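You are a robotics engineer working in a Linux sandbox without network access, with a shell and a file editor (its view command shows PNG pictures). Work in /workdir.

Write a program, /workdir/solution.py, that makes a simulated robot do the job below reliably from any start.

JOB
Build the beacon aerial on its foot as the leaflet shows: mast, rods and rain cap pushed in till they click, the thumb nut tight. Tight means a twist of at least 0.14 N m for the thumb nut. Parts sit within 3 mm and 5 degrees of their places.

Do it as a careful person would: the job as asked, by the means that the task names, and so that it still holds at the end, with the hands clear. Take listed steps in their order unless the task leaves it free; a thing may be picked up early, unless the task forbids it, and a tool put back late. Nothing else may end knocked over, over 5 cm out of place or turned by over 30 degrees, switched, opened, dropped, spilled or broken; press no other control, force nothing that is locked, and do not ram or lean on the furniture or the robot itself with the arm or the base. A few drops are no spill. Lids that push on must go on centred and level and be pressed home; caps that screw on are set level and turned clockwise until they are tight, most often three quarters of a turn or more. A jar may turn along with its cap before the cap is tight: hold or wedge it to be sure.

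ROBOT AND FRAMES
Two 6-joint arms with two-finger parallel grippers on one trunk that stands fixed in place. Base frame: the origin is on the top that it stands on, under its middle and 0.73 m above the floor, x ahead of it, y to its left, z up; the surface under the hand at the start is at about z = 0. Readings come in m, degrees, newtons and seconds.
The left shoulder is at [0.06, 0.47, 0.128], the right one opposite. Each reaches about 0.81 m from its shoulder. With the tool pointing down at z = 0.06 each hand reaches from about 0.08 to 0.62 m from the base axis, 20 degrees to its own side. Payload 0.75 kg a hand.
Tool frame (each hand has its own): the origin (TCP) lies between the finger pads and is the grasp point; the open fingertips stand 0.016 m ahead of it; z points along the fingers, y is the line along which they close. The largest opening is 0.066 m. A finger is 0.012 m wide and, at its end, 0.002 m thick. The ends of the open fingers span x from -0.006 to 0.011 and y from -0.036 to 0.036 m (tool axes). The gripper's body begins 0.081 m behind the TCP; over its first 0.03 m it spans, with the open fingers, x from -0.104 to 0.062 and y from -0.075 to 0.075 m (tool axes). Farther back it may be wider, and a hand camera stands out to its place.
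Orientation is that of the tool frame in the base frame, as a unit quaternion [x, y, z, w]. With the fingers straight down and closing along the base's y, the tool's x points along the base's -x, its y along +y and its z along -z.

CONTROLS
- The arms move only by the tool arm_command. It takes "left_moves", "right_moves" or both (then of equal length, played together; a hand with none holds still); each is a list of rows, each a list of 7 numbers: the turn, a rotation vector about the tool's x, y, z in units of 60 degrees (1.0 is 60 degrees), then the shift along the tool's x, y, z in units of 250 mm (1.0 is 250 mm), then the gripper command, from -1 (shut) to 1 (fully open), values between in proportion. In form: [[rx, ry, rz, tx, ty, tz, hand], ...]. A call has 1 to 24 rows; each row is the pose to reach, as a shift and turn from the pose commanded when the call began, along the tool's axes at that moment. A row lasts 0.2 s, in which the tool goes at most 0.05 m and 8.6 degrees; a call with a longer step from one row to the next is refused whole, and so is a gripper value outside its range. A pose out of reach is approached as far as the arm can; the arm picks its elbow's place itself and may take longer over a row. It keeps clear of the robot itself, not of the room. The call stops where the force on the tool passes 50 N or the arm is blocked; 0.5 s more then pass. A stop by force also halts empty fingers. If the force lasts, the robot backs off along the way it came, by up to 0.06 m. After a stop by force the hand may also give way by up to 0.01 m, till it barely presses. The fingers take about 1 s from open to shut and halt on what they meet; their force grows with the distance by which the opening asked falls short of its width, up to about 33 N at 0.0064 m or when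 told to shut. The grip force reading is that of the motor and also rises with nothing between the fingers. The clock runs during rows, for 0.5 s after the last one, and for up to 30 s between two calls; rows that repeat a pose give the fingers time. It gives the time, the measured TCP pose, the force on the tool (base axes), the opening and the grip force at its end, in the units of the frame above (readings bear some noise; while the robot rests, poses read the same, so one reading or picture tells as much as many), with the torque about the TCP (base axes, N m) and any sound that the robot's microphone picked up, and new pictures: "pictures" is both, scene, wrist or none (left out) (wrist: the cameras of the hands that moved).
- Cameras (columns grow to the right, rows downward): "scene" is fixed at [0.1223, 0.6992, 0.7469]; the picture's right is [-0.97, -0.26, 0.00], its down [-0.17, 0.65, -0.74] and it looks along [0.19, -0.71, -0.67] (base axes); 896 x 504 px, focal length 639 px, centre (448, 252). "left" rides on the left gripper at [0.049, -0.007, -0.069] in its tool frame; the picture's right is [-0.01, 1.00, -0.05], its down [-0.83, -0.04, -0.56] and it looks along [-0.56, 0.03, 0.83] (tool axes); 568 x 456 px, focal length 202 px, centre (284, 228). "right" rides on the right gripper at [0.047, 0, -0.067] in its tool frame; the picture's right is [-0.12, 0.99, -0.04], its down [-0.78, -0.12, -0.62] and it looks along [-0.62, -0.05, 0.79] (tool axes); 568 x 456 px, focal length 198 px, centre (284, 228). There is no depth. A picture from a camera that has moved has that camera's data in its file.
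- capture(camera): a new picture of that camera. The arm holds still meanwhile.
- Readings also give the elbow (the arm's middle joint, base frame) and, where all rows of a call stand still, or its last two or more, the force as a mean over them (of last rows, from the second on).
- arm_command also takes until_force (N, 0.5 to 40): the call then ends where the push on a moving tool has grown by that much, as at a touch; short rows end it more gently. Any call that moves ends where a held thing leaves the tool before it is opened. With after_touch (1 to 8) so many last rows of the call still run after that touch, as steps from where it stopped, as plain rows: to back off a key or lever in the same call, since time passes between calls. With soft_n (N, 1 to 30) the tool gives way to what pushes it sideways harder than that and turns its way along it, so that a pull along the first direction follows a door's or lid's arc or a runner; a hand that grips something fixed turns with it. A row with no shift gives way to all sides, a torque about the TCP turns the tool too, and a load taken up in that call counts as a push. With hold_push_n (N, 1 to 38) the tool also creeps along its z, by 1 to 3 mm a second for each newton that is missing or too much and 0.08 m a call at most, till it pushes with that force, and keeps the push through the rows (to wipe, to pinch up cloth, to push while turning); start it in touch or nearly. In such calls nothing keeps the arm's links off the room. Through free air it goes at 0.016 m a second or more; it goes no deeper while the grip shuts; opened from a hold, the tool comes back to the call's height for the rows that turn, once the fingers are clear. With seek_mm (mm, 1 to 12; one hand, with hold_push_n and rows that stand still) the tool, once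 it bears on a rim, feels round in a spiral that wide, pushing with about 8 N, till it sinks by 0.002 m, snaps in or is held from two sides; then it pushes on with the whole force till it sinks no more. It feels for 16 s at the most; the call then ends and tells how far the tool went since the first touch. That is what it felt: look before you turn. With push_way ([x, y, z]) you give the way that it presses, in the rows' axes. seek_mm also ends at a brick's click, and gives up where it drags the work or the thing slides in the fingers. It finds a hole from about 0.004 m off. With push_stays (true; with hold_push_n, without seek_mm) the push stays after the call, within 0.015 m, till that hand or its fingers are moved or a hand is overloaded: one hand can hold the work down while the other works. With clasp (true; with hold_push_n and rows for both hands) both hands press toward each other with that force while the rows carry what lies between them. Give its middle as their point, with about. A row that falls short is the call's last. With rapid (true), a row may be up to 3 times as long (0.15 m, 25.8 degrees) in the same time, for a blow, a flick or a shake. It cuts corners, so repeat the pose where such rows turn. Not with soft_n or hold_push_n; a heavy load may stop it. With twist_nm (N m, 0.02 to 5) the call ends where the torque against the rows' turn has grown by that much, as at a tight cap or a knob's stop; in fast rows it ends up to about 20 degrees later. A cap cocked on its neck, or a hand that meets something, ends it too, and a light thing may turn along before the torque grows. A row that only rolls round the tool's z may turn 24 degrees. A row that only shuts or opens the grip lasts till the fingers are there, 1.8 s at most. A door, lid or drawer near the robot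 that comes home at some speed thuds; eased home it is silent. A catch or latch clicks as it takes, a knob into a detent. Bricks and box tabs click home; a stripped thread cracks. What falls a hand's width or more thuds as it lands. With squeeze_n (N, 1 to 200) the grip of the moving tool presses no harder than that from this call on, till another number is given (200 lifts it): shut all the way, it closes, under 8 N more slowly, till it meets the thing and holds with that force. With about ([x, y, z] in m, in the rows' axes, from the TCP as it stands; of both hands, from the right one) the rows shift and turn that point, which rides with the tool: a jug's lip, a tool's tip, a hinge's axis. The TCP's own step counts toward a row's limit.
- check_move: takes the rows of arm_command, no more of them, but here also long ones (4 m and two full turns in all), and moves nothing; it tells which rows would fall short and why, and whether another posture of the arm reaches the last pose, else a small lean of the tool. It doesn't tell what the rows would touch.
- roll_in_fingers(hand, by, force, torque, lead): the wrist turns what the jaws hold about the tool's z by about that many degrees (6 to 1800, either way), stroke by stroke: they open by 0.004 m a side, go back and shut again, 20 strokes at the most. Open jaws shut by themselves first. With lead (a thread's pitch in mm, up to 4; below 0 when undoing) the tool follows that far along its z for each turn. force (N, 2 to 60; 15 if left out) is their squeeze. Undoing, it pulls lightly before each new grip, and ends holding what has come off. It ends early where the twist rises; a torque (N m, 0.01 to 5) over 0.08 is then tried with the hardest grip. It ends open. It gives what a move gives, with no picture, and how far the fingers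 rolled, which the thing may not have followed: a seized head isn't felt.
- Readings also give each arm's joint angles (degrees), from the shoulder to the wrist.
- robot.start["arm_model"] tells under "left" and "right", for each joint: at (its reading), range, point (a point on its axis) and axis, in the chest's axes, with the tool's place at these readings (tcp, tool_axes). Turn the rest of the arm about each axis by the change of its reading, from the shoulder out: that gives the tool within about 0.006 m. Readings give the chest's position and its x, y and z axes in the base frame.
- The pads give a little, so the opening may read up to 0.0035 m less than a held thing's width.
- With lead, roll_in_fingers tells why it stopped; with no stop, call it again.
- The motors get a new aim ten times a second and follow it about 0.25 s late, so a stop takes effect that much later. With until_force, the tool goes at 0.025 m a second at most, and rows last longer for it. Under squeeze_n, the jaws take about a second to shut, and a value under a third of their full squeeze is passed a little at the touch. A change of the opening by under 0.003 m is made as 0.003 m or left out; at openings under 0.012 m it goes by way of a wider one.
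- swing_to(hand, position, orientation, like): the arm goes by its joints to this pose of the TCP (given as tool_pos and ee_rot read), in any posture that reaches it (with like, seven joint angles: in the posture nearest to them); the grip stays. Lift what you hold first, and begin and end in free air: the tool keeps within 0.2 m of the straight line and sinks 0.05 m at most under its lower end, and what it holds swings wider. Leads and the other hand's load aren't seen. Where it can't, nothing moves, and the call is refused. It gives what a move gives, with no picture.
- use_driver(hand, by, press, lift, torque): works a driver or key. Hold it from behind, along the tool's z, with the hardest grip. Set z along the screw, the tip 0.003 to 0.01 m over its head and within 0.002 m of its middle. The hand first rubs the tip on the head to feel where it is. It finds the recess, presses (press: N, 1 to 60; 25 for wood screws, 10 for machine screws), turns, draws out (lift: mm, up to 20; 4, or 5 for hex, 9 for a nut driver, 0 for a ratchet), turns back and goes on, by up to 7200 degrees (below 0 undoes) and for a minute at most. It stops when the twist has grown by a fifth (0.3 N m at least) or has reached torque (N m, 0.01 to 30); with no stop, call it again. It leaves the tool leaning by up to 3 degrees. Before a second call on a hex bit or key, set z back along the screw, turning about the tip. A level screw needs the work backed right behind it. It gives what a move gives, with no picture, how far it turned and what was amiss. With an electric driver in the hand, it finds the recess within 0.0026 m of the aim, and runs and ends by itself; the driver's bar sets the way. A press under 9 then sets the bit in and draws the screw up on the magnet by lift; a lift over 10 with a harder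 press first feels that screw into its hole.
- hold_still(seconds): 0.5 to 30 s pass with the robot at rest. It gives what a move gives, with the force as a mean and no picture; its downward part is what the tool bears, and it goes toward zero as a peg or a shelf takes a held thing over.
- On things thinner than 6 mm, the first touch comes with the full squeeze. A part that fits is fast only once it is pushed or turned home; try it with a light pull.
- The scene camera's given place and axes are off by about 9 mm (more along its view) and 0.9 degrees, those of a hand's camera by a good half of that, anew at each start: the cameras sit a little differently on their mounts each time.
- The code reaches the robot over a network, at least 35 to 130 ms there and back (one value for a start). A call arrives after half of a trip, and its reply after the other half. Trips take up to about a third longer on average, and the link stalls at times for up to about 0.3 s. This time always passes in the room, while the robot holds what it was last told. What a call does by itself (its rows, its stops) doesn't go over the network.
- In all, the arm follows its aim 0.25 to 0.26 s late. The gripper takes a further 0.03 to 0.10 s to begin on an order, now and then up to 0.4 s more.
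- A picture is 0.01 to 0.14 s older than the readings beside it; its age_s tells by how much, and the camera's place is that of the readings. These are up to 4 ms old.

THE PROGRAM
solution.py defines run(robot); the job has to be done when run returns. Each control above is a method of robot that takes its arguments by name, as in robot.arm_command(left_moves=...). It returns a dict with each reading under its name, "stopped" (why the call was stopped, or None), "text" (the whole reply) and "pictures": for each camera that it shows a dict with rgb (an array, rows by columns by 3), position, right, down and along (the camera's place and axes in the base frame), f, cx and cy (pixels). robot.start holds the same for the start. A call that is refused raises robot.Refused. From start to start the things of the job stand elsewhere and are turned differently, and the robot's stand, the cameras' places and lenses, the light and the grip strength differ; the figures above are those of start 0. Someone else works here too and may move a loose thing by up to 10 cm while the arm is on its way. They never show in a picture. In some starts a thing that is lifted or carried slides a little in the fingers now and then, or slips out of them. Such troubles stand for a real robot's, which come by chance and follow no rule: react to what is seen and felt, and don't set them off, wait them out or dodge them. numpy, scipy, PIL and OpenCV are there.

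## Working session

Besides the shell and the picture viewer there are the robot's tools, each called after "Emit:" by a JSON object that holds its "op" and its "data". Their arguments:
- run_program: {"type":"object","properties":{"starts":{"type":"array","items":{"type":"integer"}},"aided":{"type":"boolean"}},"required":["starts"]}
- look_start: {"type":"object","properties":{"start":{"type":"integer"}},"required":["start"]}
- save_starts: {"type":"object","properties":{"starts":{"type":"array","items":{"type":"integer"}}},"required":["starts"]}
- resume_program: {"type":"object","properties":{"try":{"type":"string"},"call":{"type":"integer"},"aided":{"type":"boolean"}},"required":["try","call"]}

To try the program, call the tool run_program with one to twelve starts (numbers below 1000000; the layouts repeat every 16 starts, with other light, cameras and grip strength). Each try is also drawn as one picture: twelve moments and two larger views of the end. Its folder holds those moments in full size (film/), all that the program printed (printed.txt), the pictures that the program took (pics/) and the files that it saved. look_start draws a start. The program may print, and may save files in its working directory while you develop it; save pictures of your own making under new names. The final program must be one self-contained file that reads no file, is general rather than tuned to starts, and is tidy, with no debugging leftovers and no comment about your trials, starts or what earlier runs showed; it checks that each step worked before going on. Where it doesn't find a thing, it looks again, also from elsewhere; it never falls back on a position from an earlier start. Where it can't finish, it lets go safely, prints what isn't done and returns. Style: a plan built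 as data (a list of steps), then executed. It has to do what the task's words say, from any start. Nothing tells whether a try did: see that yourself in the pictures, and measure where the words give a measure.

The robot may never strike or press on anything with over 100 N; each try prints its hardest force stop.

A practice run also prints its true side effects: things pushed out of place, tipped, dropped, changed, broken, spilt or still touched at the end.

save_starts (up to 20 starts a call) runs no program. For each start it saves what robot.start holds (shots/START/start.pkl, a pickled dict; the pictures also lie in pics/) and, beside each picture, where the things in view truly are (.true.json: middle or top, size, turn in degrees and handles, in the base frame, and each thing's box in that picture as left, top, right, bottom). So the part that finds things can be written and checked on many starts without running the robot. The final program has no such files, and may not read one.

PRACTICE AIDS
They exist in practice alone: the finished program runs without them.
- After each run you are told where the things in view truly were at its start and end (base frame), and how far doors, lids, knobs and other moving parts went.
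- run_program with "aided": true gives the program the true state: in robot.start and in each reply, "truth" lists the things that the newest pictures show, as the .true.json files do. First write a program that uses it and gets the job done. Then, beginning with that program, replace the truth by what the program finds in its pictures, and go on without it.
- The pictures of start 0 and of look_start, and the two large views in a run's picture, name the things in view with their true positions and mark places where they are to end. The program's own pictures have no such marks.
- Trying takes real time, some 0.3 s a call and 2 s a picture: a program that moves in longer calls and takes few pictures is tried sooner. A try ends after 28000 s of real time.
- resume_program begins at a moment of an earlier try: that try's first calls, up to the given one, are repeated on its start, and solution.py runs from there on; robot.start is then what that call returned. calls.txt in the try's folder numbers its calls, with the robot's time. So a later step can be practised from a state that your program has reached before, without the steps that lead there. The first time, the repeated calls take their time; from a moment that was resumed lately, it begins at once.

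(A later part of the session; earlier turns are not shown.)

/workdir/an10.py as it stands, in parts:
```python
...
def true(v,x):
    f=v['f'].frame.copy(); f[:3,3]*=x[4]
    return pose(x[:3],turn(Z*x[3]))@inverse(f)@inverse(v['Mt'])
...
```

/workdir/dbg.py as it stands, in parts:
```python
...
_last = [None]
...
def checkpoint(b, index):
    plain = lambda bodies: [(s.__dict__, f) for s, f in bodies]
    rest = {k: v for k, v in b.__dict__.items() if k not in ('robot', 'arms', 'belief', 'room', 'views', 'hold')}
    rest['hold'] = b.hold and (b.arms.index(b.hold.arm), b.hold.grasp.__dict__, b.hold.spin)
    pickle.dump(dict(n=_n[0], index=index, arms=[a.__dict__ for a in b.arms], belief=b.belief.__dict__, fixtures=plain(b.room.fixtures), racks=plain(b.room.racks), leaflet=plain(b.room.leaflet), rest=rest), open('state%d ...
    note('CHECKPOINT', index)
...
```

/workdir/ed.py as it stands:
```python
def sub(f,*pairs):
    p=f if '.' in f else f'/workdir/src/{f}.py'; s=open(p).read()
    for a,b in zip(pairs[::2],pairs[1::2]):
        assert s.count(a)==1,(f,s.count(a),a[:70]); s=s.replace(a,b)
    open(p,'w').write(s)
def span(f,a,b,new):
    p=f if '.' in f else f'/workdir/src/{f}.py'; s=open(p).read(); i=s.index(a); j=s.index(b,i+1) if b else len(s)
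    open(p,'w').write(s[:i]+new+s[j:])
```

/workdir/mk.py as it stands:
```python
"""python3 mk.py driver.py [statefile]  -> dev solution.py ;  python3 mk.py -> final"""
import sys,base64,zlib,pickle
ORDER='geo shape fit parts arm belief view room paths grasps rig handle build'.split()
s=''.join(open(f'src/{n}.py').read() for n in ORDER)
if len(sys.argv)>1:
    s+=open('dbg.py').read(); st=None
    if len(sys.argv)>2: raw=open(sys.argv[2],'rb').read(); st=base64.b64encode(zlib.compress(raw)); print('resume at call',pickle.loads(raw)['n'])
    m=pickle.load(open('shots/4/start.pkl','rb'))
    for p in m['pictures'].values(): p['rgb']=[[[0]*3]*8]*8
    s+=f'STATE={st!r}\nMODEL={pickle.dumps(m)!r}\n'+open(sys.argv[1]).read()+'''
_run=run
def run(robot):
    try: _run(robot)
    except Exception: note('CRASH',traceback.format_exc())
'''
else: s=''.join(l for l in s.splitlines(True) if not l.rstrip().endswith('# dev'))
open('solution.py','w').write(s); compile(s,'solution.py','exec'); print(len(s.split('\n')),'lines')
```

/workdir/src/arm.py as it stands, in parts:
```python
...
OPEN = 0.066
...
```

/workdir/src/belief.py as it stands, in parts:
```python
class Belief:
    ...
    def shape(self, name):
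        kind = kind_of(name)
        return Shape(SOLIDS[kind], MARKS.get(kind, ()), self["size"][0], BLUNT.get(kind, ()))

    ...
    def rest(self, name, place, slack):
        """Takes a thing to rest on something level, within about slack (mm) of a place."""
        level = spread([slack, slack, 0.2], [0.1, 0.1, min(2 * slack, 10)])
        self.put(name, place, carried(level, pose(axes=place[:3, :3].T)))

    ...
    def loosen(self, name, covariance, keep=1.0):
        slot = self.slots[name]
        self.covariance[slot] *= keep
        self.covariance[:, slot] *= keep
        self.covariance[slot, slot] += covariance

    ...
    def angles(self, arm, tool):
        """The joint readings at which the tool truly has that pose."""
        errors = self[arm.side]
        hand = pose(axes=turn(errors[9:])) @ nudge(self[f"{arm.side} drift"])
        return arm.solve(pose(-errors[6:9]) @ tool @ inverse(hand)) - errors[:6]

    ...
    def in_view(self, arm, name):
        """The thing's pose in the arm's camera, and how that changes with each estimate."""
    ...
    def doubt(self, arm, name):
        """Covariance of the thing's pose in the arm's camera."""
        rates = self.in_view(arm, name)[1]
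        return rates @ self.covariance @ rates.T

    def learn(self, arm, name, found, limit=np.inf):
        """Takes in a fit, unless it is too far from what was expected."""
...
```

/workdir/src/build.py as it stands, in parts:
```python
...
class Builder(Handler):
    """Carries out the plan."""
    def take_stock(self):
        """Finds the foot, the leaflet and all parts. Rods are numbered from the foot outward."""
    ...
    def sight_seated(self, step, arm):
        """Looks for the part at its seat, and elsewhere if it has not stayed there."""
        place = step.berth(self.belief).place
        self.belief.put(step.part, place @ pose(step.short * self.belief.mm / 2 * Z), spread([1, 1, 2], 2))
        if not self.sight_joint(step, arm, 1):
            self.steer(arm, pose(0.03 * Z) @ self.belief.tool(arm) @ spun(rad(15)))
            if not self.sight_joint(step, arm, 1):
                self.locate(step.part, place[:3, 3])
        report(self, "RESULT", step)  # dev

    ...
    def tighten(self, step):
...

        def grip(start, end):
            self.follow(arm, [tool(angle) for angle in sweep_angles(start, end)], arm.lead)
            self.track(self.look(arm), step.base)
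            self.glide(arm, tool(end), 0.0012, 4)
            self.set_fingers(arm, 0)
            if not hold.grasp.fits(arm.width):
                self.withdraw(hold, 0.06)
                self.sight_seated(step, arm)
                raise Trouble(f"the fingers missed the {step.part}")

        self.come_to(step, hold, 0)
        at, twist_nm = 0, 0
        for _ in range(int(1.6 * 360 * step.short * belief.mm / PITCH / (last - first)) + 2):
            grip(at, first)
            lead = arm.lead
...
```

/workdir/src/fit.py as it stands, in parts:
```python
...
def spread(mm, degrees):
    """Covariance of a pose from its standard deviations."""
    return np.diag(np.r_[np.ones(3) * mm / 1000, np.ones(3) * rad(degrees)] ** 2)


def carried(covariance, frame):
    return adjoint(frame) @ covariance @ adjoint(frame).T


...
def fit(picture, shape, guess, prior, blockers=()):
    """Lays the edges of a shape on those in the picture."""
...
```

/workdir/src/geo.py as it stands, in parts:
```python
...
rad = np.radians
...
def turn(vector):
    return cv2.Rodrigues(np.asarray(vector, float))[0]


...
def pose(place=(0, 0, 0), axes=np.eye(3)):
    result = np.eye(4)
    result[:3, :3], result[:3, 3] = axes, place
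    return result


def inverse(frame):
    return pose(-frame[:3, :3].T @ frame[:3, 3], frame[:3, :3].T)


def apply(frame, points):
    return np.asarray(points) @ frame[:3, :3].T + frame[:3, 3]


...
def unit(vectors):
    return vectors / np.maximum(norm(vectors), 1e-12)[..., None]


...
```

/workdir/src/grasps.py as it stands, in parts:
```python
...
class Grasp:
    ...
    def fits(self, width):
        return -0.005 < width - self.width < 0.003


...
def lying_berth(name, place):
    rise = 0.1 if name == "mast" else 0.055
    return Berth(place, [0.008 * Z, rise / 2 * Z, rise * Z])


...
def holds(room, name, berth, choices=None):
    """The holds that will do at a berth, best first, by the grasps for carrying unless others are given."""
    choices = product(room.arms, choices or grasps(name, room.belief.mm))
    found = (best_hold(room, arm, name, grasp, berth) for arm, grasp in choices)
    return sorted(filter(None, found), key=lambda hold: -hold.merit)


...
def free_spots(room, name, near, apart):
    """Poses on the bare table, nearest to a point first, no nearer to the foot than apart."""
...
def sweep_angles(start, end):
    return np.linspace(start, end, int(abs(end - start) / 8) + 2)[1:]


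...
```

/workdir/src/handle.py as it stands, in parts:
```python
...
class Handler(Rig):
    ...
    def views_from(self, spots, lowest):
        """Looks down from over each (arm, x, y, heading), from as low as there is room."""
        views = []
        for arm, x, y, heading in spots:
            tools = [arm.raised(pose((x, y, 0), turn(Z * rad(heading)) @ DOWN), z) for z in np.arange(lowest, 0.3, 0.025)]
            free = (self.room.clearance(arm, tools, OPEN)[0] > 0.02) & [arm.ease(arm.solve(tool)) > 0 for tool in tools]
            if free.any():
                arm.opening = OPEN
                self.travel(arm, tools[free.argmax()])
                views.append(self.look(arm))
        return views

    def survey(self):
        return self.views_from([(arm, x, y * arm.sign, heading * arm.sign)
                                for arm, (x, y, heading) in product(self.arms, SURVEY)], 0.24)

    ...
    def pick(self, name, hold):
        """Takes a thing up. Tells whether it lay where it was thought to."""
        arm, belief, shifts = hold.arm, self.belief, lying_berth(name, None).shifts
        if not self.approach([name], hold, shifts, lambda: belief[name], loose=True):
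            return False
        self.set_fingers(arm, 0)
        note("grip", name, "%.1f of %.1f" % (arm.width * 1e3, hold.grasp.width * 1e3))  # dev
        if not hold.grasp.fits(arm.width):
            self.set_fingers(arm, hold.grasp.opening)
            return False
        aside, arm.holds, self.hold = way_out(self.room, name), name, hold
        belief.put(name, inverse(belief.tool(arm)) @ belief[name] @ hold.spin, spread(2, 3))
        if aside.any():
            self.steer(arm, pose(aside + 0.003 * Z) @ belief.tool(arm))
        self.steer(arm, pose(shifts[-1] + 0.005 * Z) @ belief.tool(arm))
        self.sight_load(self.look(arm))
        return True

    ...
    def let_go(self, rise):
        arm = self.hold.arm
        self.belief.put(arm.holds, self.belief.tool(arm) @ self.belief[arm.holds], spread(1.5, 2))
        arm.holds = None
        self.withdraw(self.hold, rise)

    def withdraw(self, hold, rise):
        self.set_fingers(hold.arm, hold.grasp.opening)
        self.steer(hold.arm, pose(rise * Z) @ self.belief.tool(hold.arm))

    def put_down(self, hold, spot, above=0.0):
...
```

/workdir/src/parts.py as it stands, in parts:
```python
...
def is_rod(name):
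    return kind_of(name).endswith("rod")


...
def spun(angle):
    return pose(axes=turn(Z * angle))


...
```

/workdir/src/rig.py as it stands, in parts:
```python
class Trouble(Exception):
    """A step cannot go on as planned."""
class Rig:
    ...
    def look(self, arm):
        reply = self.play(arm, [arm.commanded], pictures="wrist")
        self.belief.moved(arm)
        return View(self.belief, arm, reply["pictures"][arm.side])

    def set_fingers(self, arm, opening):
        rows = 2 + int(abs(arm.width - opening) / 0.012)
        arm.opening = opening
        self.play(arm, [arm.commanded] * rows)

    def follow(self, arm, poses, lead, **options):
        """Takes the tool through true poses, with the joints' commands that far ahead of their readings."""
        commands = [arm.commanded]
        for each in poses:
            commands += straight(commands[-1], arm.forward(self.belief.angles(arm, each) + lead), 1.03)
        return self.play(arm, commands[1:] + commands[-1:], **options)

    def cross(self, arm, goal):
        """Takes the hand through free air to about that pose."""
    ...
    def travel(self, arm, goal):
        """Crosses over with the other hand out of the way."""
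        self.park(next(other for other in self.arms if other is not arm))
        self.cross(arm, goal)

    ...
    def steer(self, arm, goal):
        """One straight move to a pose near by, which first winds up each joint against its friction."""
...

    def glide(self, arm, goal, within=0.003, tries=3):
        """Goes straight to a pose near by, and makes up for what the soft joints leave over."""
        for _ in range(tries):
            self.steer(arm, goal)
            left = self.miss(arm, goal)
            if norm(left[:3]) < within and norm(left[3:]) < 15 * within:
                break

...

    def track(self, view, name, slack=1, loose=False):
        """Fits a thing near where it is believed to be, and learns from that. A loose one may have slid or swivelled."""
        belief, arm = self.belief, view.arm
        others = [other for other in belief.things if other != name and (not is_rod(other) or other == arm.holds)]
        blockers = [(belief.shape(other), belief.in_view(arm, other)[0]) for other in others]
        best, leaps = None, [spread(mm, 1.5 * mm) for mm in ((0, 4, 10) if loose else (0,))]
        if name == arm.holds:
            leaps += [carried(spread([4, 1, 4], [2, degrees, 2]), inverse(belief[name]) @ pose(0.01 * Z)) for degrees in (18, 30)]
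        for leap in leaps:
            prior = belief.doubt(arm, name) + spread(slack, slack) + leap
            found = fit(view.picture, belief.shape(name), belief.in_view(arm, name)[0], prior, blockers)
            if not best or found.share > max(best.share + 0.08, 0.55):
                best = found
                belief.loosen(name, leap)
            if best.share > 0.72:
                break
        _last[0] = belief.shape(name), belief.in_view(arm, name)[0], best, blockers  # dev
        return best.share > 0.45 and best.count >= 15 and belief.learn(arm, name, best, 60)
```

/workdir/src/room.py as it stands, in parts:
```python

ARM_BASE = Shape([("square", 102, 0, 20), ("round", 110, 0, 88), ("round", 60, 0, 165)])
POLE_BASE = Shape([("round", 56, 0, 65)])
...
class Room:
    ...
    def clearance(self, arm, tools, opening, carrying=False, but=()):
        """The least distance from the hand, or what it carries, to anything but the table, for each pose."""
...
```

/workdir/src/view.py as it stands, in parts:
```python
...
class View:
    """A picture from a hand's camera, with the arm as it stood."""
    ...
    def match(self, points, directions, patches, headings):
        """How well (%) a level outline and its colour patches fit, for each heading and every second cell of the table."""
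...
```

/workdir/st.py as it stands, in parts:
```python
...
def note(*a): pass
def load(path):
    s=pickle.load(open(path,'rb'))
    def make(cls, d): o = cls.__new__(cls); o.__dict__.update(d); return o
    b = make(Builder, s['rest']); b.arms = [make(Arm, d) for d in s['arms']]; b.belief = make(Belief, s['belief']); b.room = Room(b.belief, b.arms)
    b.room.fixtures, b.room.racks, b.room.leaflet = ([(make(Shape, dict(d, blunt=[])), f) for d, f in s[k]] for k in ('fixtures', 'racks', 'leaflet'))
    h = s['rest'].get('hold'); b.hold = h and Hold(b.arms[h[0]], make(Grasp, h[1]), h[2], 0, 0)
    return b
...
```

View /workdir/v/b.png

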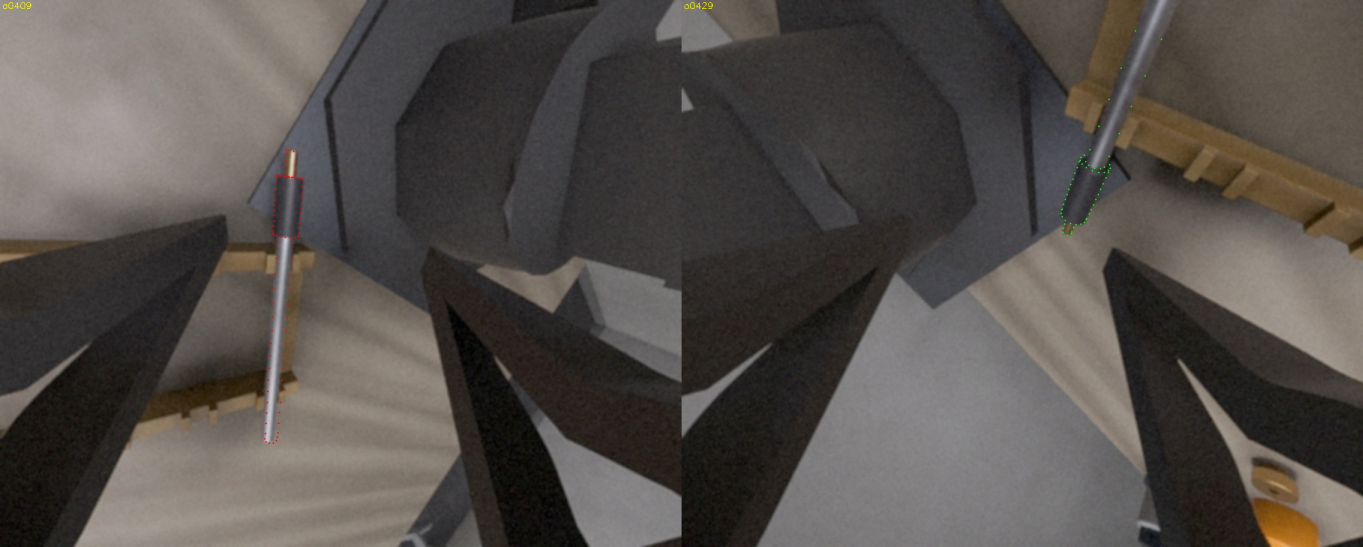

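```bash
cd /workdir && cat > e1.py <<'EOF'
from ed import *
sub('room','("square", 102, 0, 20)','("square", 102, 0, 10)')
sub('handle','''        arm.opening = OPEN
        self.travel(arm, tool(shifts[-1]))
''','''        roomy = self.room.clearance(arm, [tool(shift) for shift in shifts[1:]], OPEN, but=names)[0].min() > 0.01
        arm.opening = OPEN if roomy else hold.grasp.opening
        self.travel(arm, tool(shifts[-1]))
''','''        self.set_fingers(hold.arm, hold.grasp.opening)
        self.steer(hold.arm, pose(rise * Z) @ self.belief.tool(hold.arm))
''','''        self.set_fingers(hold.arm, hold.grasp.opening)
        self.rise(hold.arm, rise)
''','''        self.steer(arm, pose(shifts[-1] + 0.005 * Z) @ belief.tool(arm))
''','''        self.steer(arm, pose(shifts[-1] + 0.005 * Z) @ belief.tool(arm))
''')
sub('rig','''    def glide(self''','''    def rise(self, arm, height):
        """Goes straight up by that much, and tips the hand outward where the arm would have to stretch."""
        tool = self.belief.tool(arm)
        across = np.cross(unit((tool[:3, 3] - arm.shoulder) * [1, 1, 0]), Z)
        goals = [pose(tool[:3, 3] + height * Z, turn(across * rad(tip)) @ tool[:3, :3]) for tip in range(0, 21, 4)]
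        self.steer(arm, max(goals, key=lambda goal: min(self.belief.angles(arm, goal)[2], arm.EASY[0, 2])))

    def glide(self''')
span('rig','    def track(',None,'''    def track(self, view, name, slack=1, loose=False):
        """Fits a thing near where it is believed to be, else farther off, and learns from that.

        A loose thing that is found far off has slid or swivelled; with a fixed one, the error is the arm's.
        """
        belief, arm = self.belief, view.arm
        others = [other for other in belief.things if other != name and (not is_rod(other) or other == arm.holds)]
        blockers = [(belief.shape(other), belief.in_view(arm, other)[0]) for other in others]
        best, culprit, leaps = None, name if loose else f"{arm.side} drift", [spread(mm, 1.5 * mm) for mm in (0, 4, 10)]
        if name == arm.holds:
            leaps += [carried(spread([4, 1, 4], [2, degrees, 2]), inverse(belief[name]) @ pose(0.01 * Z)) for degrees in (18, 30)]
        for leap in leaps:
            prior = belief.doubt(arm, name) + spread(slack, slack) + leap
            found = fit(view.picture, belief.shape(name), belief.in_view(arm, name)[0], prior, blockers)
            if not best or found.share > max(best.share + 0.08, 0.55) and found.count > best.count:
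                best = found
                belief.loosen(culprit, leap)
            if best.share > (0.72 if loose else 0.5):
                break
        _last[0] = belief.shape(name), belief.in_view(arm, name)[0], best, blockers  # dev
        if best.share < (0.38 if is_rod(name) else 0.45) or best.count < 15:
            return False
        if belief.learn(arm, name, best, 60):
            return True
        belief.loosen(culprit, leaps[1])
        return best.share > 0.6 and belief.learn(arm, name, best, 60)
''')
sub('build','''        def grip(start, end):
            self.follow(arm, [tool(angle) for angle in sweep_angles(start, end)], arm.lead)
            self.track(self.look(arm), step.base)
            self.glide(arm, tool(end), 0.0012, 4)
            self.set_fingers(arm, 0)
            if not hold.grasp.fits(arm.width):
                self.withdraw(hold, 0.06)
                self.sight_seated(step, arm)
                raise Trouble(f"the fingers missed the {step.part}")
''','''        def grip(start, end):
            self.follow(arm, [tool(angle, -0.002) for angle in sweep_angles(start, end)], -arm.SAG)
            for sink in (0, -0.001, -0.002):
                belief.loosen(step.base, spread(0.2, [0.3, 0.3, 2]))
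                self.track(self.look(arm), step.base)
                self.glide(arm, tool(end, sink), 0.0012, 4)
                self.set_fingers(arm, 0)
                if hold.grasp.fits(arm.width):
                    return
                self.set_fingers(arm, hold.grasp.opening)
            self.rise(arm, 0.04)
            self.sight_seated(step, arm)
            raise Trouble(f"the fingers missed the {step.part}")
''','''            self.steer(arm, pose(0.03 * Z) @ self.belief.tool(arm) @ spun(rad(15)))
''','''            self.rise(arm, 0.03)
''')
EOF
python3 e1.py; python3 - <<'EOF'
import pickle,numpy as np,re
np.set_printoptions(precision=1, suppress=True, linewidth=200)
# lead at the end of return sweeps in several runs
for d in ('031_start44','031_start18','031_start24','031_start46'):
    M={m['n']:m for m in pickle.load(open(f'/workdir/runs/{d}/moves.pkl','rb'))}
    ns=[int(re.match(r'\[(\d+)',l)[1]) for l in open(f'/workdir/runs/{d}/log.txt') if '] stroke roll' in l]
    print(d)
    for n in ns[:5]:
        if n+5 in M: print('  lead after opening',np.degrees(M[n+1]['cmd']-M[n+1]['q'])[:3],'z: stroke end %.1f, return %.1f, next %.1f %.1f'%tuple(M[k]['read'][2,3]*1e3 for k in (n,n+2,n+4,n+5)))
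EOF
```

```text
031_start44
  lead after opening [ 0.1 -0.1 -0.3] z: stroke end 213.2, return 204.8, next 203.7 203.9
  lead after opening [ 0.2 -0.9 -1.2] z: stroke end 215.1, return 218.5, next 205.2 204.8
  lead after opening [ 0.2 -0.4  0.4] z: stroke end 212.4, return 204.3, next 205.8 205.9
  lead after opening [ 0.  -0.6  0.4] z: stroke end 213.0, return 206.2, next 206.2 205.0
031_start18Traceback (most recent call last):
  File "<stdin>", line 9, in <module>
  File "<stdin>", line 9, in <genexpr>
KeyError: 468
```

```bash
cd /workdir && cat > e1.py <<'EOF'
from ed import *
sub('rig',' and found.count > best.count','')
sub('build','[tool(angle, -0.002) for angle in sweep_angles(start, end)], -arm.SAG)','[tool(angle) for angle in sweep_angles(start, end)], arm.lead)')
EOF
python3 e1.py; cat > d6.py <<'EOF'
def dump(b,tag,views):
    pickle.dump(dict(views=[(v.arm.__dict__,v.data,v.truth) for v in views]),open('drop_%s.pkl'%tag,'wb'))
_vi3=View.__init__
def _vi4(self,*a): _vi3(self,*a); self.truth=_truth[0]
View.__init__=_vi4
def run(robot):
    b=Builder(robot); b.take_stock(); B=b.belief; rng=np.random.default_rng(int(abs(robot.start['left_tool_pos'][0])*1e4)+int(robot.start['pictures']['left']['rgb'].sum())%1000)
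    names=['thumb nut','rain cap','feed hub','reflector hub','mast']
    for i,name in enumerate(names):
        try:
            hs=holds(b.room,name,lying_berth(name,B[name]))
            if not b.pick(name,hs[0]): continue
            arm=hs[0].arm; spot=next(free_spots(b.room,name,B[name][:3,3],0.1)); h=rng.uniform(.05,.15); tilt=rng.uniform(10,35)
            b.travel(arm,pose(h*Z+spot[:3,3]-(B.tool(arm)@B[name])[:3,3])@B.tool(arm)@pose(axes=turn(Y*rad(tilt))))
            was=(B.tool(arm)@B[name])[:3,3]; b.let_go(0.01); robot.hold_still(seconds=3)
            r=robot.capture(camera='scene'); t=[t for t in r['truth'] if name in t['name'] and 'block' not in t['name']]
            note('DROP',name,'h %.0f tilt %.0f'%(h*1e3,tilt),was*1e3,t)
            at=np.array(t[0]['middle']) if t else was
            B.rest(name,pose(at*[1,1,0]),30); views=[]
            spots=[(arm,*(at+apply(spun(rad(hd)),0.02*X))[:2],hd) for hd in (-45,0,45)]
            views=b.views_from(spots,0.14)+b.views_from(spots,0.09)
            dump(b,name.replace(' ','_'),views); checkpoint(b,300+i)
        except Trouble as t:
            note('TROUBLE',t)
            for a in b.arms: a.holds=None
    dump(b,'survey',b.survey()); b.at=-1; checkpoint(b,99)
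EOF
python3 mk.py d6.py; python3 -c "
import json,glob
print(json.load(open(glob.glob('/workdir/shots/4/pics/*scene*.true.json')[0])) )" | cut -c1-700
```

```text
1845 lines
{'time_s': 0.0, 'things': [{'name': 'reflector hub', 'centre': [0.179, 0.117, 0.006], 'size': [0.048, 0.048, 0.025], 'yaw': 131.0, 'tilt': 0, 'foot_top_z': [-0.006, 0.019], 'box': [374, 330, 416, 361]}, {'name': 'feed hub', 'centre': [0.426, -0.083, 0.009], 'size': [0.048, 0.048, 0.031], 'yaw': -119.0, 'tilt': 0, 'foot_top_z': [-0.006, 0.025], 'box': [601, 320, 650, 353]}, {'name': 'aerial mast', 'centre': [0.332, -0.073, 0.072], 'size': [0.021, 0.021, 0.14], 'yaw': -75.0, 'tilt': 0, 'foot_top_z': [0.002, 0.142], 'box': [568, 253, 592, 361]}, {'name': 'reflector rod', 'centre': [0.374, 0.352, 0.017], 'size': [0.012, 0.012, 0.171], 'yaw': -128.0, 'tilt': 90, 'foot_top_z': [0.011, 0.023], 'box
```

```bash
cd /workdir && sed -i "s/t\[0\]\['middle'\]/t[0]['centre']/; s/was\*1e3,t)/was*1e3,[(x['centre'],x['tilt'],x['yaw']) for x in t])/" d6.py && python3 mk.py d6.py
```

```text
1845 lines
```

Emit:
{"op": "run_program", "data": {"starts": [100,101,102,103,105,112], "aided": true}}

```text
start 100: the program ran to its end; ended at 347 s after 178 calls; force stops 0; side effects: ba cap on the floor; picture: runs/032_start100/film.png
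truly, at the start (base frame, m): reflector hub middle [0.179, 0.117, 0.006], turned 131.0 degrees; feed hub middle [0.426, -0.083, 0.009], turned -119.0 degrees; aerial mast middle [0.332, -0.073, 0.072], turned -75.0 degrees; reflector rod middle [0.374, 0.352, 0.017], turned -128.0 degrees; reflector rod middle [0.35, 0.321, 0.017], turned -128.0 degrees; reflector rod middle [0.326, 0.291, 0.017], turned -128.0 degrees; reflector rod middle [0.302, 0.26, 0.017], turned -128.0 degrees; dipole rod middle [0.196, -0.165, 0.017], turned -77.0 degrees; dipole rod middle [0.204, -0.203, 0.017], turned -77.0 degrees; dipole rod middle [0.213, -0.241, 0.017], turned -77.0 degrees; dipole rod middle [0.221, -0.279, 0.017], turned -77.0 degrees; thumb nut middle [0.382, 0.084, 0.002], turned -124.0 degrees; rain cap middle [0.236, -0.088, 0.009], turned 66.0 degrees; mast block middle [0.332, -0.073, 0.004], turned -84.0 degrees; dipole rod rack middle [0.229, -0.218, 0.006], turned -77.0 degrees; reflector rod rack middle [0.347, 0.299, 0.006], turned -128.0 degrees
truly, at the end (base frame, m): reflector hub middle [0.145, 0.162, 0.006], turned 131.0 degrees; feed hub middle [0.095, -0.135, 0.009], turned 148.0 degrees; aerial mast middle [0.098, 0.118, 0.004], turned 122.0 degrees; reflector rod middle [0.374, 0.352, 0.017], turned -128.0 degrees; reflector rod middle [0.35, 0.321, 0.017], turned -128.0 degrees; reflector rod middle [0.326, 0.291, 0.017], turned -128.0 degrees; reflector rod middle [0.302, 0.26, 0.017], turned -128.0 degrees; dipole rod middle [0.196, -0.165, 0.017], turned -77.0 degrees; dipole rod middle [0.204, -0.203, 0.017], turned -77.0 degrees; dipole rod middle [0.213, -0.241, 0.017], turned -77.0 degrees; dipole rod middle [0.221, -0.279, 0.017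], turned -77.0 degrees; dipole rod rack middle [0.229, -0.218, 0.006], turned -77.0 degrees; reflector rod rack middle [0.347, 0.299, 0.006], turned -128.0 degrees; mast block middle [0.332, -0.069, 0.004], turned -77.0 degrees

start 101: the program ran to its end; ended at 408 s after 208 calls; force stops 0; side effects: none; picture: runs/032_start101/film.png
truly, at the start (base frame, m): reflector hub middle [0.432, 0.194, 0.009], turned -63.0 degrees; feed hub middle [0.467, -0.227, 0.012], turned -68.0 degrees; aerial mast middle [0.45, -0.044, 0.076], turned -73.0 degrees; reflector rod middle [0.216, 0.399, 0.02], turned -63.0 degrees; reflector rod middle [0.234, 0.363, 0.02], turned -63.0 degrees; reflector rod middle [0.252, 0.328, 0.02], turned -63.0 degrees; reflector rod middle [0.271, 0.293, 0.02], turned -63.0 degrees; dipole rod middle [0.283, -0.228, 0.02], turned -115.0 degrees; dipole rod middle [0.266, -0.263, 0.02], turned -115.0 degrees; dipole rod middle [0.249, -0.299, 0.02], turned -115.0 degrees; dipole rod middle [0.232, -0.335, 0.02], turned -115.0 degrees; thumb nut middle [0.258, 0.159, 0.004], turned -116.0 degrees; rain cap middle [0.273, -0.039, 0.011], turned 28.0 degrees; mast block middle [0.45, -0.044, 0.007], turned -82.0 degrees; dipole rod rack middle [0.277, -0.29, 0.008], turned -115.0 degrees; reflector rod rack middle [0.253, 0.351, 0.008], turned -63.0 degrees
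truly, at the end (base frame, m): reflector hub middle [0.107, -0.059, 0.009], turned -76.0 degrees; feed hub middle [0.092, 0.098, 0.012], turned 76.0 degrees; aerial mast middle [0.334, -0.029, 0.01], turned 70.0 degrees; reflector rod middle [0.216, 0.399, 0.02], turned -63.0 degrees; reflector rod middle [0.234, 0.363, 0.02], turned -63.0 degrees; reflector rod middle [0.252, 0.328, 0.02], turned -63.0 degrees; reflector rod middle [0.271, 0.293, 0.02], turned -63.0 degrees; dipole rod middle [0.283, -0.228, 0.02], turned -115.0 degrees; dipole rod middle [0.266, -0.263, 0.02], turned -115.0 degrees; dipole rod middle [0.249, -0.299, 0.02], turned -115.0 degrees; dipole rod middle [0.232, -0.335, 0.02], turned -115.0 degrees; thumb nut middle [0.263, 0.52, 0.004], turned -23.0 degrees; rain cap middle [0.092, -0.11, 0.011], turned 145.0 degrees; dipole rod rack middle [0.277, -0.29, 0.008], turned -115.0 degrees; reflector rod rack middle [0.253, 0.351, 0.008], turned -63.0 degrees

start 102: the program ran to its end; ended at 389 s after 194 calls; force stops 0; side effects: ba low on the floor; picture: runs/032_start102/film.png
truly, at the start (base frame, m): reflector hub middle [0.36, -0.137, 0.005], turned -26.0 degrees; feed hub middle [0.339, -0.323, 0.008], turned 107.0 degrees; aerial mast middle [0.291, -0.248, 0.07], turned 99.0 degrees; reflector rod middle [0.289, 0.258, 0.015], turned -117.0 degrees; reflector rod middle [0.272, 0.224, 0.015], turned -117.0 degrees; reflector rod middle [0.255, 0.189, 0.015], turned -117.0 degrees; reflector rod middle [0.237, 0.155, 0.015], turned -117.0 degrees; dipole rod middle [0.143, -0.225, 0.015], turned -69.0 degrees; dipole rod middle [0.156, -0.261, 0.015], turned -69.0 degrees; dipole rod middle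 [0.17, -0.297, 0.015], turned -69.0 degrees; dipole rod middle [0.183, -0.333, 0.015], turned -69.0 degrees; thumb nut middle [0.18, -0.047, 0.0], turned 126.0 degrees; rain cap middle [0.228, 0.036, 0.007], turned 164.0 degrees; reflector rod rack middle [0.273, 0.201, 0.004], turned -117.0 degrees; mast block middle [0.291, -0.248, 0.003], turned -90.0 degrees; leaflet middle [0.588, -0.093, 0.125], turned -107.0 degrees
truly, at the end (base frame, m): feed hub middle [0.125, -0.107, 0.008], turned 79.0 degrees; aerial mast middle [0.065, 0.18, 0.003], turned -153.0 degrees; reflector rod middle [0.289, 0.258, 0.015], turned -117.0 degrees; reflector rod middle [0.272, 0.224, 0.015], turned -117.0 degrees; reflector rod middle [0.255, 0.189, 0.015], turned -117.0 degrees; reflector rod middle [0.237, 0.155, 0.015], turned -117.0 degrees; dipole rod middle [0.143, -0.225, 0.015], turned -69.0 degrees; dipole rod middle [0.156, -0.261, 0.015], turned -69.0 degrees; dipole rod middle [0.17, -0.297, 0.015], turned -69.0 degrees; dipole rod middle [0.183, -0.333, 0.015], turned -69.0 degrees; thumb nut middle [0.054, -0.033, 0.0], turned 165.0 degrees; dipole rod rack middle [0.182, -0.271, 0.004], turned -69.0 degrees; mast block middle [0.29, -0.249, 0.003], turned -88.0 degrees; reflector rod rack middle [0.273, 0.201, 0.004], turned -117.0 degrees

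start 103: the program ran to its end; ended at 383 s after 208 calls; force stops 0; side effects: none; picture: runs/032_start103/film.png
truly, at the start (base frame, m): reflector hub middle [0.439, 0.253, 0.012], turned 141.0 degrees; feed hub middle [0.433, -0.111, 0.015], turned 162.0 degrees; aerial mast middle [0.44, -0.27, 0.076], turned 124.0 degrees; reflector rod middle [0.228, 0.281, 0.022], turned -50.0 degrees; reflector rod middle [0.252, 0.252, 0.022], turned -50.0 degrees; reflector rod middle [0.276, 0.223, 0.022], turned -50.0 degrees; reflector rod middle [0.3, 0.194, 0.022], turned -50.0 degrees; dipole rod middle [0.227, -0.266, 0.022], turned -47.0 degrees; dipole rod middle [0.253, -0.294, 0.022], turned -47.0 degrees; dipole rod middle [0.279, -0.321, 0.022], turned -47.0 degrees; dipole rod middle [0.305, -0.348, 0.022], turned -47.0 degrees; thumb nut middle [0.46, 0.028, 0.007], turned 19.0 degrees; rain cap middle [0.249, 0.026, 0.014], turned 18.0 degrees; reflector rod rack middle [0.272, 0.245, 0.012], turned -50.0 degrees; mast block middle [0.44, -0.27, 0.01], turned -56.0 degrees; dipole rod rack middle [0.281, -0.294, 0.012], turned -47.0 degrees
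truly, at the end (base frame, m): reflector hub middle [0.079, 0.04, 0.023], turned 122.0 degrees; feed hub middle [0.03, -0.092, 0.015], turned -64.0 degrees; aerial mast middle [0.201, -0.149, 0.01], turned -163.0 degrees; reflector rod middle [0.228, 0.281, 0.022], turned -50.0 degrees; reflector rod middle [0.252, 0.252, 0.022], turned -50.0 degrees; reflector rod middle [0.276, 0.223, 0.022], turned -50.0 degrees; reflector rod middle [0.3, 0.194, 0.022], turned -50.0 degrees; dipole rod middle [0.227, -0.266, 0.022], turned -47.0 degrees; dipole rod middle [0.253, -0.294, 0.022], turned -47.0 degrees; dipole rod middle [0.279, -0.321, 0.022], turned -47.0 degrees; dipole rod middle [0.305, -0.348, 0.022], turned -47.0 degrees; thumb nut middle [0.057, 0.011, 0.007], turned 55.0 degrees; rain cap middle [0.034, 0.073, 0.014], turned 15.0 degrees; dipole rod rack middle [0.281, -0.294, 0.012], turned -47.0 degrees; mast block middle [0.438, -0.271, 0.01], turned -55.0 degrees; reflector rod rack middle [0.272, 0.245, 0.012], turned -50.0 degrees

start 105: the program ran to its end; ended at 369 s after 193 calls; force stops 0; side effects: none; picture: runs/032_start105/film.png
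truly, at the start (base frame, m): reflector hub middle [0.553, -0.141, 0.012], turned -30.0 degrees; feed hub middle [0.231, -0.1, 0.015], turned 35.0 degrees; aerial mast middle [0.485, -0.315, 0.076], turned -123.0 degrees; reflector rod middle [0.262, 0.182, 0.022], turned -54.0 degrees; reflector rod middle [0.284, 0.152, 0.022], turned -54.0 degrees; reflector rod middle [0.307, 0.121, 0.022], turned -54.0 degrees; reflector rod middle [0.329, 0.09, 0.022], turned -54.0 degrees; dipole rod middle [0.259, -0.309, 0.005], turned -91.0 degrees; dipole rod middle [0.257, -0.351, 0.022], turned -90.0 degrees; dipole rod middle [0.257, -0.389, 0.022], turned -90.0 degrees; dipole rod middle [0.257, -0.427, 0.022], turned -90.0 degrees; thumb nut middle [0.408, -0.035, 0.007], turned 143.0 degrees; rain cap middle [0.5, -0.037, 0.014], turned 24.0 degrees; reflector rod rack middle [0.304, 0.143, 0.011], turned -54.0 degrees; dipole rod rack middle [0.285, -0.394, 0.011], turned -93.0 degrees; mast block middle [0.485, -0.315, 0.01], turned -42.0 degrees
truly, at the end (base frame, m): reflector hub middle [0.095, -0.092, 0.012], turned -29.0 degrees; feed hub middle [0.116, 0.016, 0.015], turned 38.0 degrees; aerial mast middle [0.149, 0.057, 0.01], turned 15.0 degrees; reflector rod middle [0.262, 0.182, 0.022], turned -54.0 degrees; reflector rod middle [0.284, 0.152, 0.022], turned -54.0 degrees; reflector rod middle [0.307, 0.121, 0.022], turned -54.0 degrees; reflector rod middle [0.329, 0.09, 0.022], turned -54.0 degrees; dipole rod middle [0.259, -0.309, 0.005], turned -91.0 degrees; dipole rod middle [0.257, -0.351, 0.022], turned -90.0 degrees; dipole rod middle [0.257, -0.389, 0.022], turned -90.0 degrees; dipole rod middle [0.257, -0.427, 0.022], turned -90.0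 degrees; thumb nut middle [0.053, -0.033, 0.01], turned 2.0 degrees; rain cap middle [0.055, 0.041, 0.014], turned 95.0 degrees; dipole rod rack middle [0.285, -0.394, 0.011], turned -93.0 degrees; mast block middle [0.483, -0.317, 0.01], turned -40.0 degrees; reflector rod rack middle [0.304, 0.143, 0.011], turned -54.0 degrees

start 112: the program ran to its end; ended at 383 s after 197 calls; force stops 0; side effects: none; picture: runs/032_start112/film.png
truly, at the start (base frame, m): reflector hub middle [0.485, 0.046, 0.012], turned -117.0 degrees; feed hub middle [0.221, 0.179, 0.015], turned -105.0 degrees; aerial mast middle [0.445, -0.064, 0.079], turned 28.0 degrees; reflector rod middle [0.443, 0.33, 0.023], turned -116.0 degrees; reflector rod middle [0.425, 0.294, 0.023], turned -116.0 degrees; reflector rod middle [0.408, 0.259, 0.023], turned -116.0 degrees; reflector rod middle [0.39, 0.223, 0.023], turned -116.0 degrees; dipole rod middle [0.256, -0.205, 0.023], turned -111.0 degrees; dipole rod middle [0.242, -0.242, 0.023], turned -111.0 degrees; dipole rod middle [0.227, -0.279, 0.023], turned -111.0 degrees; dipole rod middle [0.213, -0.316, 0.023], turned -111.0 degrees; thumb nut middle [0.34, -0.021, 0.007], turned -41.0 degrees; rain cap middle [0.242, -0.034, 0.015], turned 131.0 degrees; mast block middle [0.445, -0.064, 0.01], turned -61.0 degrees; dipole rod rack middle [0.254, -0.268, 0.012], turned -111.0 degrees; reflector rod rack middle [0.427, 0.272, 0.012], turned -116.0 degrees
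truly, at the end (base frame, m):
```

```bash
cd /workdir && grep "DROP\|TROUBLE\|CRASH\|left the" runs/032_start*/log.txt | sed 's/runs.032_start//; s/.log.txt//' | cut -c1-170
```

```text
100:[41 103s] DROP thumb nut h 79 tilt 14 [ 94.8 -22.1  88.2] []
100:[68 156s] DROP rain cap h 98 tilt 18 [66.8 76.4 94.4] []
100:[94 202s] DROP feed hub h 62 tilt 15 [  83.6 -102.6   71.1] []
100:[133 277s] DROP mast h 110 tilt 29 [ 61.4 242.8 117.3] [([0.098, 0.118, 0.004], 90, 122.0)]
101:[57 147s] TROUBLE the left arm stopped: it could not reach
101:[77 179s] DROP rain cap h 137 tilt 15 [ 92.6 -26.8 128.1] [([0.088, -0.09, 0.011], 180, 166.0)]
101:[104 229s] DROP feed hub h 112 tilt 22 [ 93.8  56.7 115.8] [([0.092, 0.098, 0.012], 180, 76.0)]
101:[128 274s] DROP reflector hub h 138 tilt 22 [116.6  -2.4 139.7] [([0.107, -0.059, 0.009], 0, -76.0)]
101:[161 334s] DROP mast h 115 tilt 35 [201.1 -65.6 120.6] [([0.334, -0.029, 0.01], 90, 70.0)]
102:[45 121s] DROP thumb nut h 124 tilt 15 [ 97.9  20.  127.9] [([0.054, -0.033, 0.0], 180, 165.0)]
102:[74 176s] DROP rain cap h 106 tilt 17 [91.9 29.4 98.2] [([0.06, 0.017, 0.012], 88, 115.0)]
102:[107 242s] DROP feed hub h 81 tilt 14 [104.3 -81.5  88.1] [([0.125, -0.107, 0.008], 0, 79.0)]
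102:[139 300s] DROP reflector hub h 145 tilt 34 [ 85.8  81.8 151. ] [([-0.341, 0.317, -0.725], 0, -5.0)]
102:[157 335s] DROP mast h 98 tilt 24 [79.7 87.6 63.3] [([0.065, 0.18, 0.003], 90, -153.0)]
103:[47 107s] DROP thumb nut h 131 tilt 22 [ 94.  -19.5 123.5] []
103:[80 160s] DROP rain cap h 52 tilt 13 [69.  73.  57.2] [([0.034, 0.073, 0.014], 0, 15.0)]
103:[105 208s] DROP feed hub h 140 tilt 11 [ 70.8 -69.3 133.9] []
103:[132 258s] DROP reflector hub h 116 tilt 26 [ 94.4  44.2 106.8] [([0.079, 0.04, 0.023], 90, 122.0)]
103:[160 313s] DROP mast h 76 tilt 31 [173.7 -33.3  80.9] [([0.201, -0.149, 0.01], 90, -163.0)]
105:[46 113s] DROP thumb nut h 58 tilt 28 [ 92.7 -29.4  62.4] [([0.053, -0.033, 0.01], 51, 2.0)]
105:[71 154s] DROP rain cap h 130 tilt 18 [ 91.6  25.1 125.2] [([0.055, 0.041, 0.014], 0, 95.0)]
105:[90 190s] DROP feed hub h 109 tilt 15 [122.5   4.5 103.2] [([0.116, 0.017, 0.015], 0, 38.0)]
105:[117 242s] DROP reflector hub h 102 tilt 19 [ 97.5 -81.6 103. ] [([0.095, -0.092, 0.012], 0, -29.0)]
105:[144 295s] DROP mast h 111 tilt 33 [ 31.9 114.9  87.5] [([0.149, 0.057, 0.01], 90, 15.0)]
112:[44 106s] DROP thumb nut h 93 tilt 18 [105.5  20.5 102.4] []
112:[71 156s] DROP rain cap h 99 tilt 16 [ 69.  -77.2 101.8] []
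112:[97 207s] DROP feed hub h 126 tilt 34 [ 62.2 107.1 127.4] []
112:[122 254s] DROP reflector hub h 110 tilt 11 [143.2 -23.  102.7] []
112:[149 308s] DROP mast h 144 tilt 24 [  42.2 -213.7  151. ] []
```

```bash
cd /workdir && sed -n '1,200p' src/shape.py | sed -n '/^class Shape/,$p'; head -22 src/geo.py; cat an48.py sv2.py
```

```text
class Shape:
    """Square and round solids stacked along z, with flat marks on them, given in mm. No edge shows at blunt heights."""

    def __init__(self, solids, marks=(), scale=1.0, blunt=()):
        self.scale, k = scale, scale / 1000
        self.blunt = [height * k for height in blunt]
        self.solids = [(kind, half * k, low * k, high * k) for kind, half, low, high in solids]
        self.marks = [(kind, half * k, np.multiply(place, k), np.array(normal, float))
                      for kind, half, place, normal in marks]

    def edges(self, eye, step):
        """Points on the outlines as seen from eye, with their directions. Loops too small for the step are left out."""
        rims = [(kind, half, Z * z, Z) for kind, half, *ends in self.solids for z in ends if z not in self.blunt]
        pieces = [loop(*each, step) for each in self.marks + rims if each[1] > 0.75 * step]
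        for kind, half, low, high in self.solids:
            if kind == "square":
                angles, radius = rad([45, 135, 225, 315]), half * np.sqrt(2)
            else:
                spread = np.arccos(half / max(norm(eye[:2]), half))
                angles, radius = np.arctan2(eye[1], eye[0]) + np.array([-spread, spread]), half
            for angle in angles:
                corner = radius * np.array([np.cos(angle), np.sin(angle), 0])
                pieces.append(line(corner + Z * low, corner + Z * high, step * max(1, (high - low) / (10 * half))))
        return [np.vstack(column) for column in zip(*pieces)]

    def hides(self, eye, points):
        """Which points lie behind or inside the solids."""
        rays = points - eye
        rays = np.where(np.abs(rays) < 1e-9, 1e-9, rays)
        hidden = np.zeros(len(points), bool)
        for kind, half, low, high in self.solids:
            half, low, high = half - 1e-4, low + 1e-4, high - 1e-4
            a, b = ([-half, -half, low] - eye) / rays, ([half, half, high] - eye) / rays
            enter, leave = np.minimum(a, b).max(1), np.maximum(a, b).min(1)
            if kind == "round":
                square = (rays[:, :2] ** 2).sum(1)
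                middle = -(rays[:, :2] @ eye[:2]) / square
                spread = np.sqrt(np.maximum(middle ** 2 - (eye[:2] @ eye[:2] - half ** 2) / square, 0))
                enter, leave = np.maximum(enter, middle - spread), np.minimum(leave, middle + spread)
            hidden |= (enter < leave) & (enter < 1) & (leave > 0)
        return hidden

    def distance(self, points):
        """How far the points lie outside the solids."""
        flat = {"square": np.abs(points[:, :2]).max(1), "round": norm(points[:, :2])}
        return np.min([np.maximum(flat[kind] - half, np.maximum(low - points[:, 2], points[:, 2] - high))
                       for kind, half, low, high in self.solids], 0)


def line(start, end, step):
    count = max(2, int(norm(end - start) / step))
    return start + np.outer((np.arange(count) + 0.5) / count, end - start), np.tile(unit(end - start), (count, 1))


def loop(kind, half, place, normal, step):
    u = X if abs(normal[0]) < 0.5 else Y
    v = np.cross(normal, u)
    if kind == "square":
        corners = [place + half * (a * u + b * v) for a, b in ((1, 1), (-1, 1), (-1, -1), (1, -1))]
        sides = [line(corners[i - 1], corners[i], step) for i in range(4)]
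        return [np.vstack(column) for column in zip(*sides)]
    angles = np.linspace(0, 2 * np.pi, int(2 * np.pi * half / step), endpoint=False)
    cos, sin = np.cos(angles)[:, None], np.sin(angles)[:, None]
    return place + half * (cos * u + sin * v), cos * v - sin * u


def slant_of(normals):
    return np.rint(np.arctan2(normals[..., 1], normals[..., 0]) * SLANTS / np.pi).astype(int) % SLANTS


def edge_gaps(rgb, shown):
    """For each slant, how far each pixel is from an edge of about that slant, in quarters of a pixel."""
    slopes = [cv2.Sobel(24 * np.sqrt(rgb + 40), -1, *order, scale=1 / 8) for order in ((1, 0), (0, 1))]
    xx, xy, yy = (np.einsum("ijk,ijk->ij", slopes[i], slopes[j]) / 3 for i, j in ((0, 0), (0, 1), (1, 1)))
    strength, angle = np.sqrt(xx + yy), np.arctan2(2 * xy, xx - yy) / 2
    edges = cv2.Canny(*(np.int16(100 * strength * part(angle)) for part in (np.cos, np.sin)), 250, 400, L2gradient=True)
    edges = (edges > 0) & shown & (strength > 0.35 * cv2.dilate(strength, np.ones((5, 5))))
    others = (~edges | (np.abs(np.sin(angle - slant)) > 0.36) for slant in np.float32(np.arange(SLANTS) * np.pi / SLANTS))
    return np.array([cv2.convertScaleAbs(cv2.distanceTransform(np.uint8(each), cv2.DIST_L2, 3), alpha=4) for each in others])


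def nearness(gaps, width):
    """1 on an edge, a half at width pixels from it."""
    return 1 / (1 + (gaps / np.float32(4 * width)) ** 2)


class Picture:
    """One picture with its lens. Points are given in the camera's frame."""

    def __init__(self, data):
        self.rgb = cv2.GaussianBlur(np.asarray(data["rgb"], np.float32), (0, 0), 0.6)
        self.focal, self.centre = data["f"], np.array([data["cx"], data["cy"]]) - 0.5
        self.size = np.array(self.rgb.shape[1::-1])
        axes = Rotation.from_matrix(np.column_stack([data["right"], data["down"], data["along"]]))
        self.stated = pose(data["position"], axes.as_matrix())
        self.free = np.ones(self.rgb.shape[:2], np.uint8)

    def pixels(self, points):
        return self.centre + self.focal * points[..., :2] / np.maximum(points[..., 2:], 1e-3)

    def normals(self, points, directions):
        along = unit(self.pixels(points + 1e-4 * directions) - self.pixels(points))
        return along[:, ::-1] * [1, -1]

    def shows(self, pixels):
        inside = ((pixels > 3) & (pixels < self.size - 4)).all(-1)
        spot = np.clip(np.rint(pixels), 0, self.size - 1).astype(int)
        return inside & (self.free[spot[..., 1], spot[..., 0]] > 0)

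    def colours(self, pixels):
        grid = np.asarray(pixels, np.float32)
        found = cv2.remap(self.rgb, grid.reshape(len(grid), -1, 2), None, cv2.INTER_LINEAR,
                          borderMode=cv2.BORDER_REPLICATE)
        return found.reshape(grid.shape[:-1] + (3,))

    @cached_property
    def edge_gaps(self):
        return edge_gaps(self.rgb, self.free > 0)

    def nearness(self, pixels, slants, width):
        """How well each pixel lies on an edge of its slant."""
        spot = np.clip(pixels + 0.5, 0, self.size - 1).astype(int)
        return nearness(self.edge_gaps[slants, spot[..., 1], spot[..., 0]], width)

    def crossings(self, pixels, normals, reach):
        """Offsets and strengths of the colour steps along each normal."""
        offsets = np.arange(-reach - 1, reach + 1.25, 0.5)
        grid = pixels[:, None] + offsets[:, None] * normals[:, None]
        aside = (normals[:, ::-1] * [1, -1])[:, None]
        profile = sum(self.colours(grid + k * aside) for k in (-1.2, -0.4, 0.4, 1.2)) / 4
        slope = norm(profile[:, 2:] - profile[:, :-2]) / np.sqrt(3)
        before, here, after = slope[:, :-2], slope[:, 1:-1], slope[:, 2:]
        strength = here * np.sqrt(140 / (40 + profile[:, 2:-2].mean(2)))
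        peak = (here >= before) & (here > after) & (strength > 0.35 * cv2.dilate(strength, np.ones((1, 11), np.uint8)))
        shift = 0.25 * (after - before) / np.maximum(2 * here - before - after, 1e-6)
        return offsets[2:-2] + np.where(peak, shift, 0), np.where(peak, strength, 0)
import re
from copy import copy, deepcopy
from dataclasses import dataclass
from functools import cached_property, partial
from itertools import combinations, groupby, islice, product

import cv2
import numpy as np
from scipy.spatial.transform import Rotation

rad = np.radians
X, Y, Z = np.eye(3)
DOWN = np.diag([-1.0, 1.0, -1.0])
EDGE_NOISE = 0.7
SLANTS = 8


def turn(vector):
    return cv2.Rodrigues(np.asarray(vector, float))[0]


def turn_vector(matrix):
__name__='x'; exec(open('an23.py').read()); exec(open('sv2.py').read().split('\n',1)[1])
for k in sys.argv[1:]:
    N=[]; t0=time.time()
    if k.isdigit(): B,V,P=survey(int(k))
    else: B,V=run_views(k,10 if '025' in k else 12); s,l=load(int(k.split('start')[1])%16); P=true_poses(truths([s]+l))[0]
    b=Builder.__new__(Builder); b.arms=list({v.arm.side:v.arm for v in V}.values()); b.belief=B; b.room=Room(B,b.arms); b.survey=lambda:V
    def loc(n,near,views):
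        g=find(kind_of(n),V,b.room.things([n])); N.append((kind_of(n),'%.1f'%support(g[0]) if g else 'NONE'))
        if g: B.adopt(n,g[0])
        else: B.put(n,pose((9,9,9)),spread(1,1))
    b.locate=loc; print(k,end=' '); b.take_stock()
    print('err',*['%.0f'%min(99,min(norm((P[m]-B[n])[:3,3]) for n in B.things if kind_of(m)==kind_of(n))*1e3) for m in B.things if m!='foot'],end=' sup')
    for kd,g in groupby(N,lambda a:a[0]): print(' ',kd[:2]+kd[-3],*[a[1] for a in g],end='')
    print(' %.0fs'%(time.time()-t0),flush=True)
exec(open('sv.py').read())
from PIL import Image
def run_views(d,limit=99):
    """views of a run's first pictures from pics/ and moves.pkl"""
    start=pickle.load(open('shots/4/start.pkl','rb')); M=pickle.load(open(d+'/moves.pkl','rb'))
    def pic(f): return dict(json.load(open(f[:-3]+'json')),rgb=np.array(Image.open(f))[:,:,:3])
    arms={s:Arm(s,start) for s in('left','right')}; B=Belief(arms.values()); V=[]; cal=set()
    for f in sorted(glob.glob(d+'/pics/*t.png'))[2:2+limit]:
        s=f.split('_')[-1][:-4]; p=pic(f); arm=arms[s]; st=Picture(p).stated
        m=min((m for m in M if m['side']==s and m['rows']==1),key=lambda m:norm((m['read']@arm.mount-st)[:3,3])+.1*norm((m['read']@arm.mount-st)[:3,0]))
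        arm.read,arm.angles,arm.width=m['read'],m['angles'],.0659
        if s not in cal:
            arm.mount=inverse(arm.read)@st; arm.mount=inverse(fit(Picture(p),Fingers(arm.width),inverse(arm.mount),carried(spread(4,.33),arm.mount)).frame); cal.add(s)
        V.append(View(B,arm,p)); V[-1].f=f
    return B,V
```

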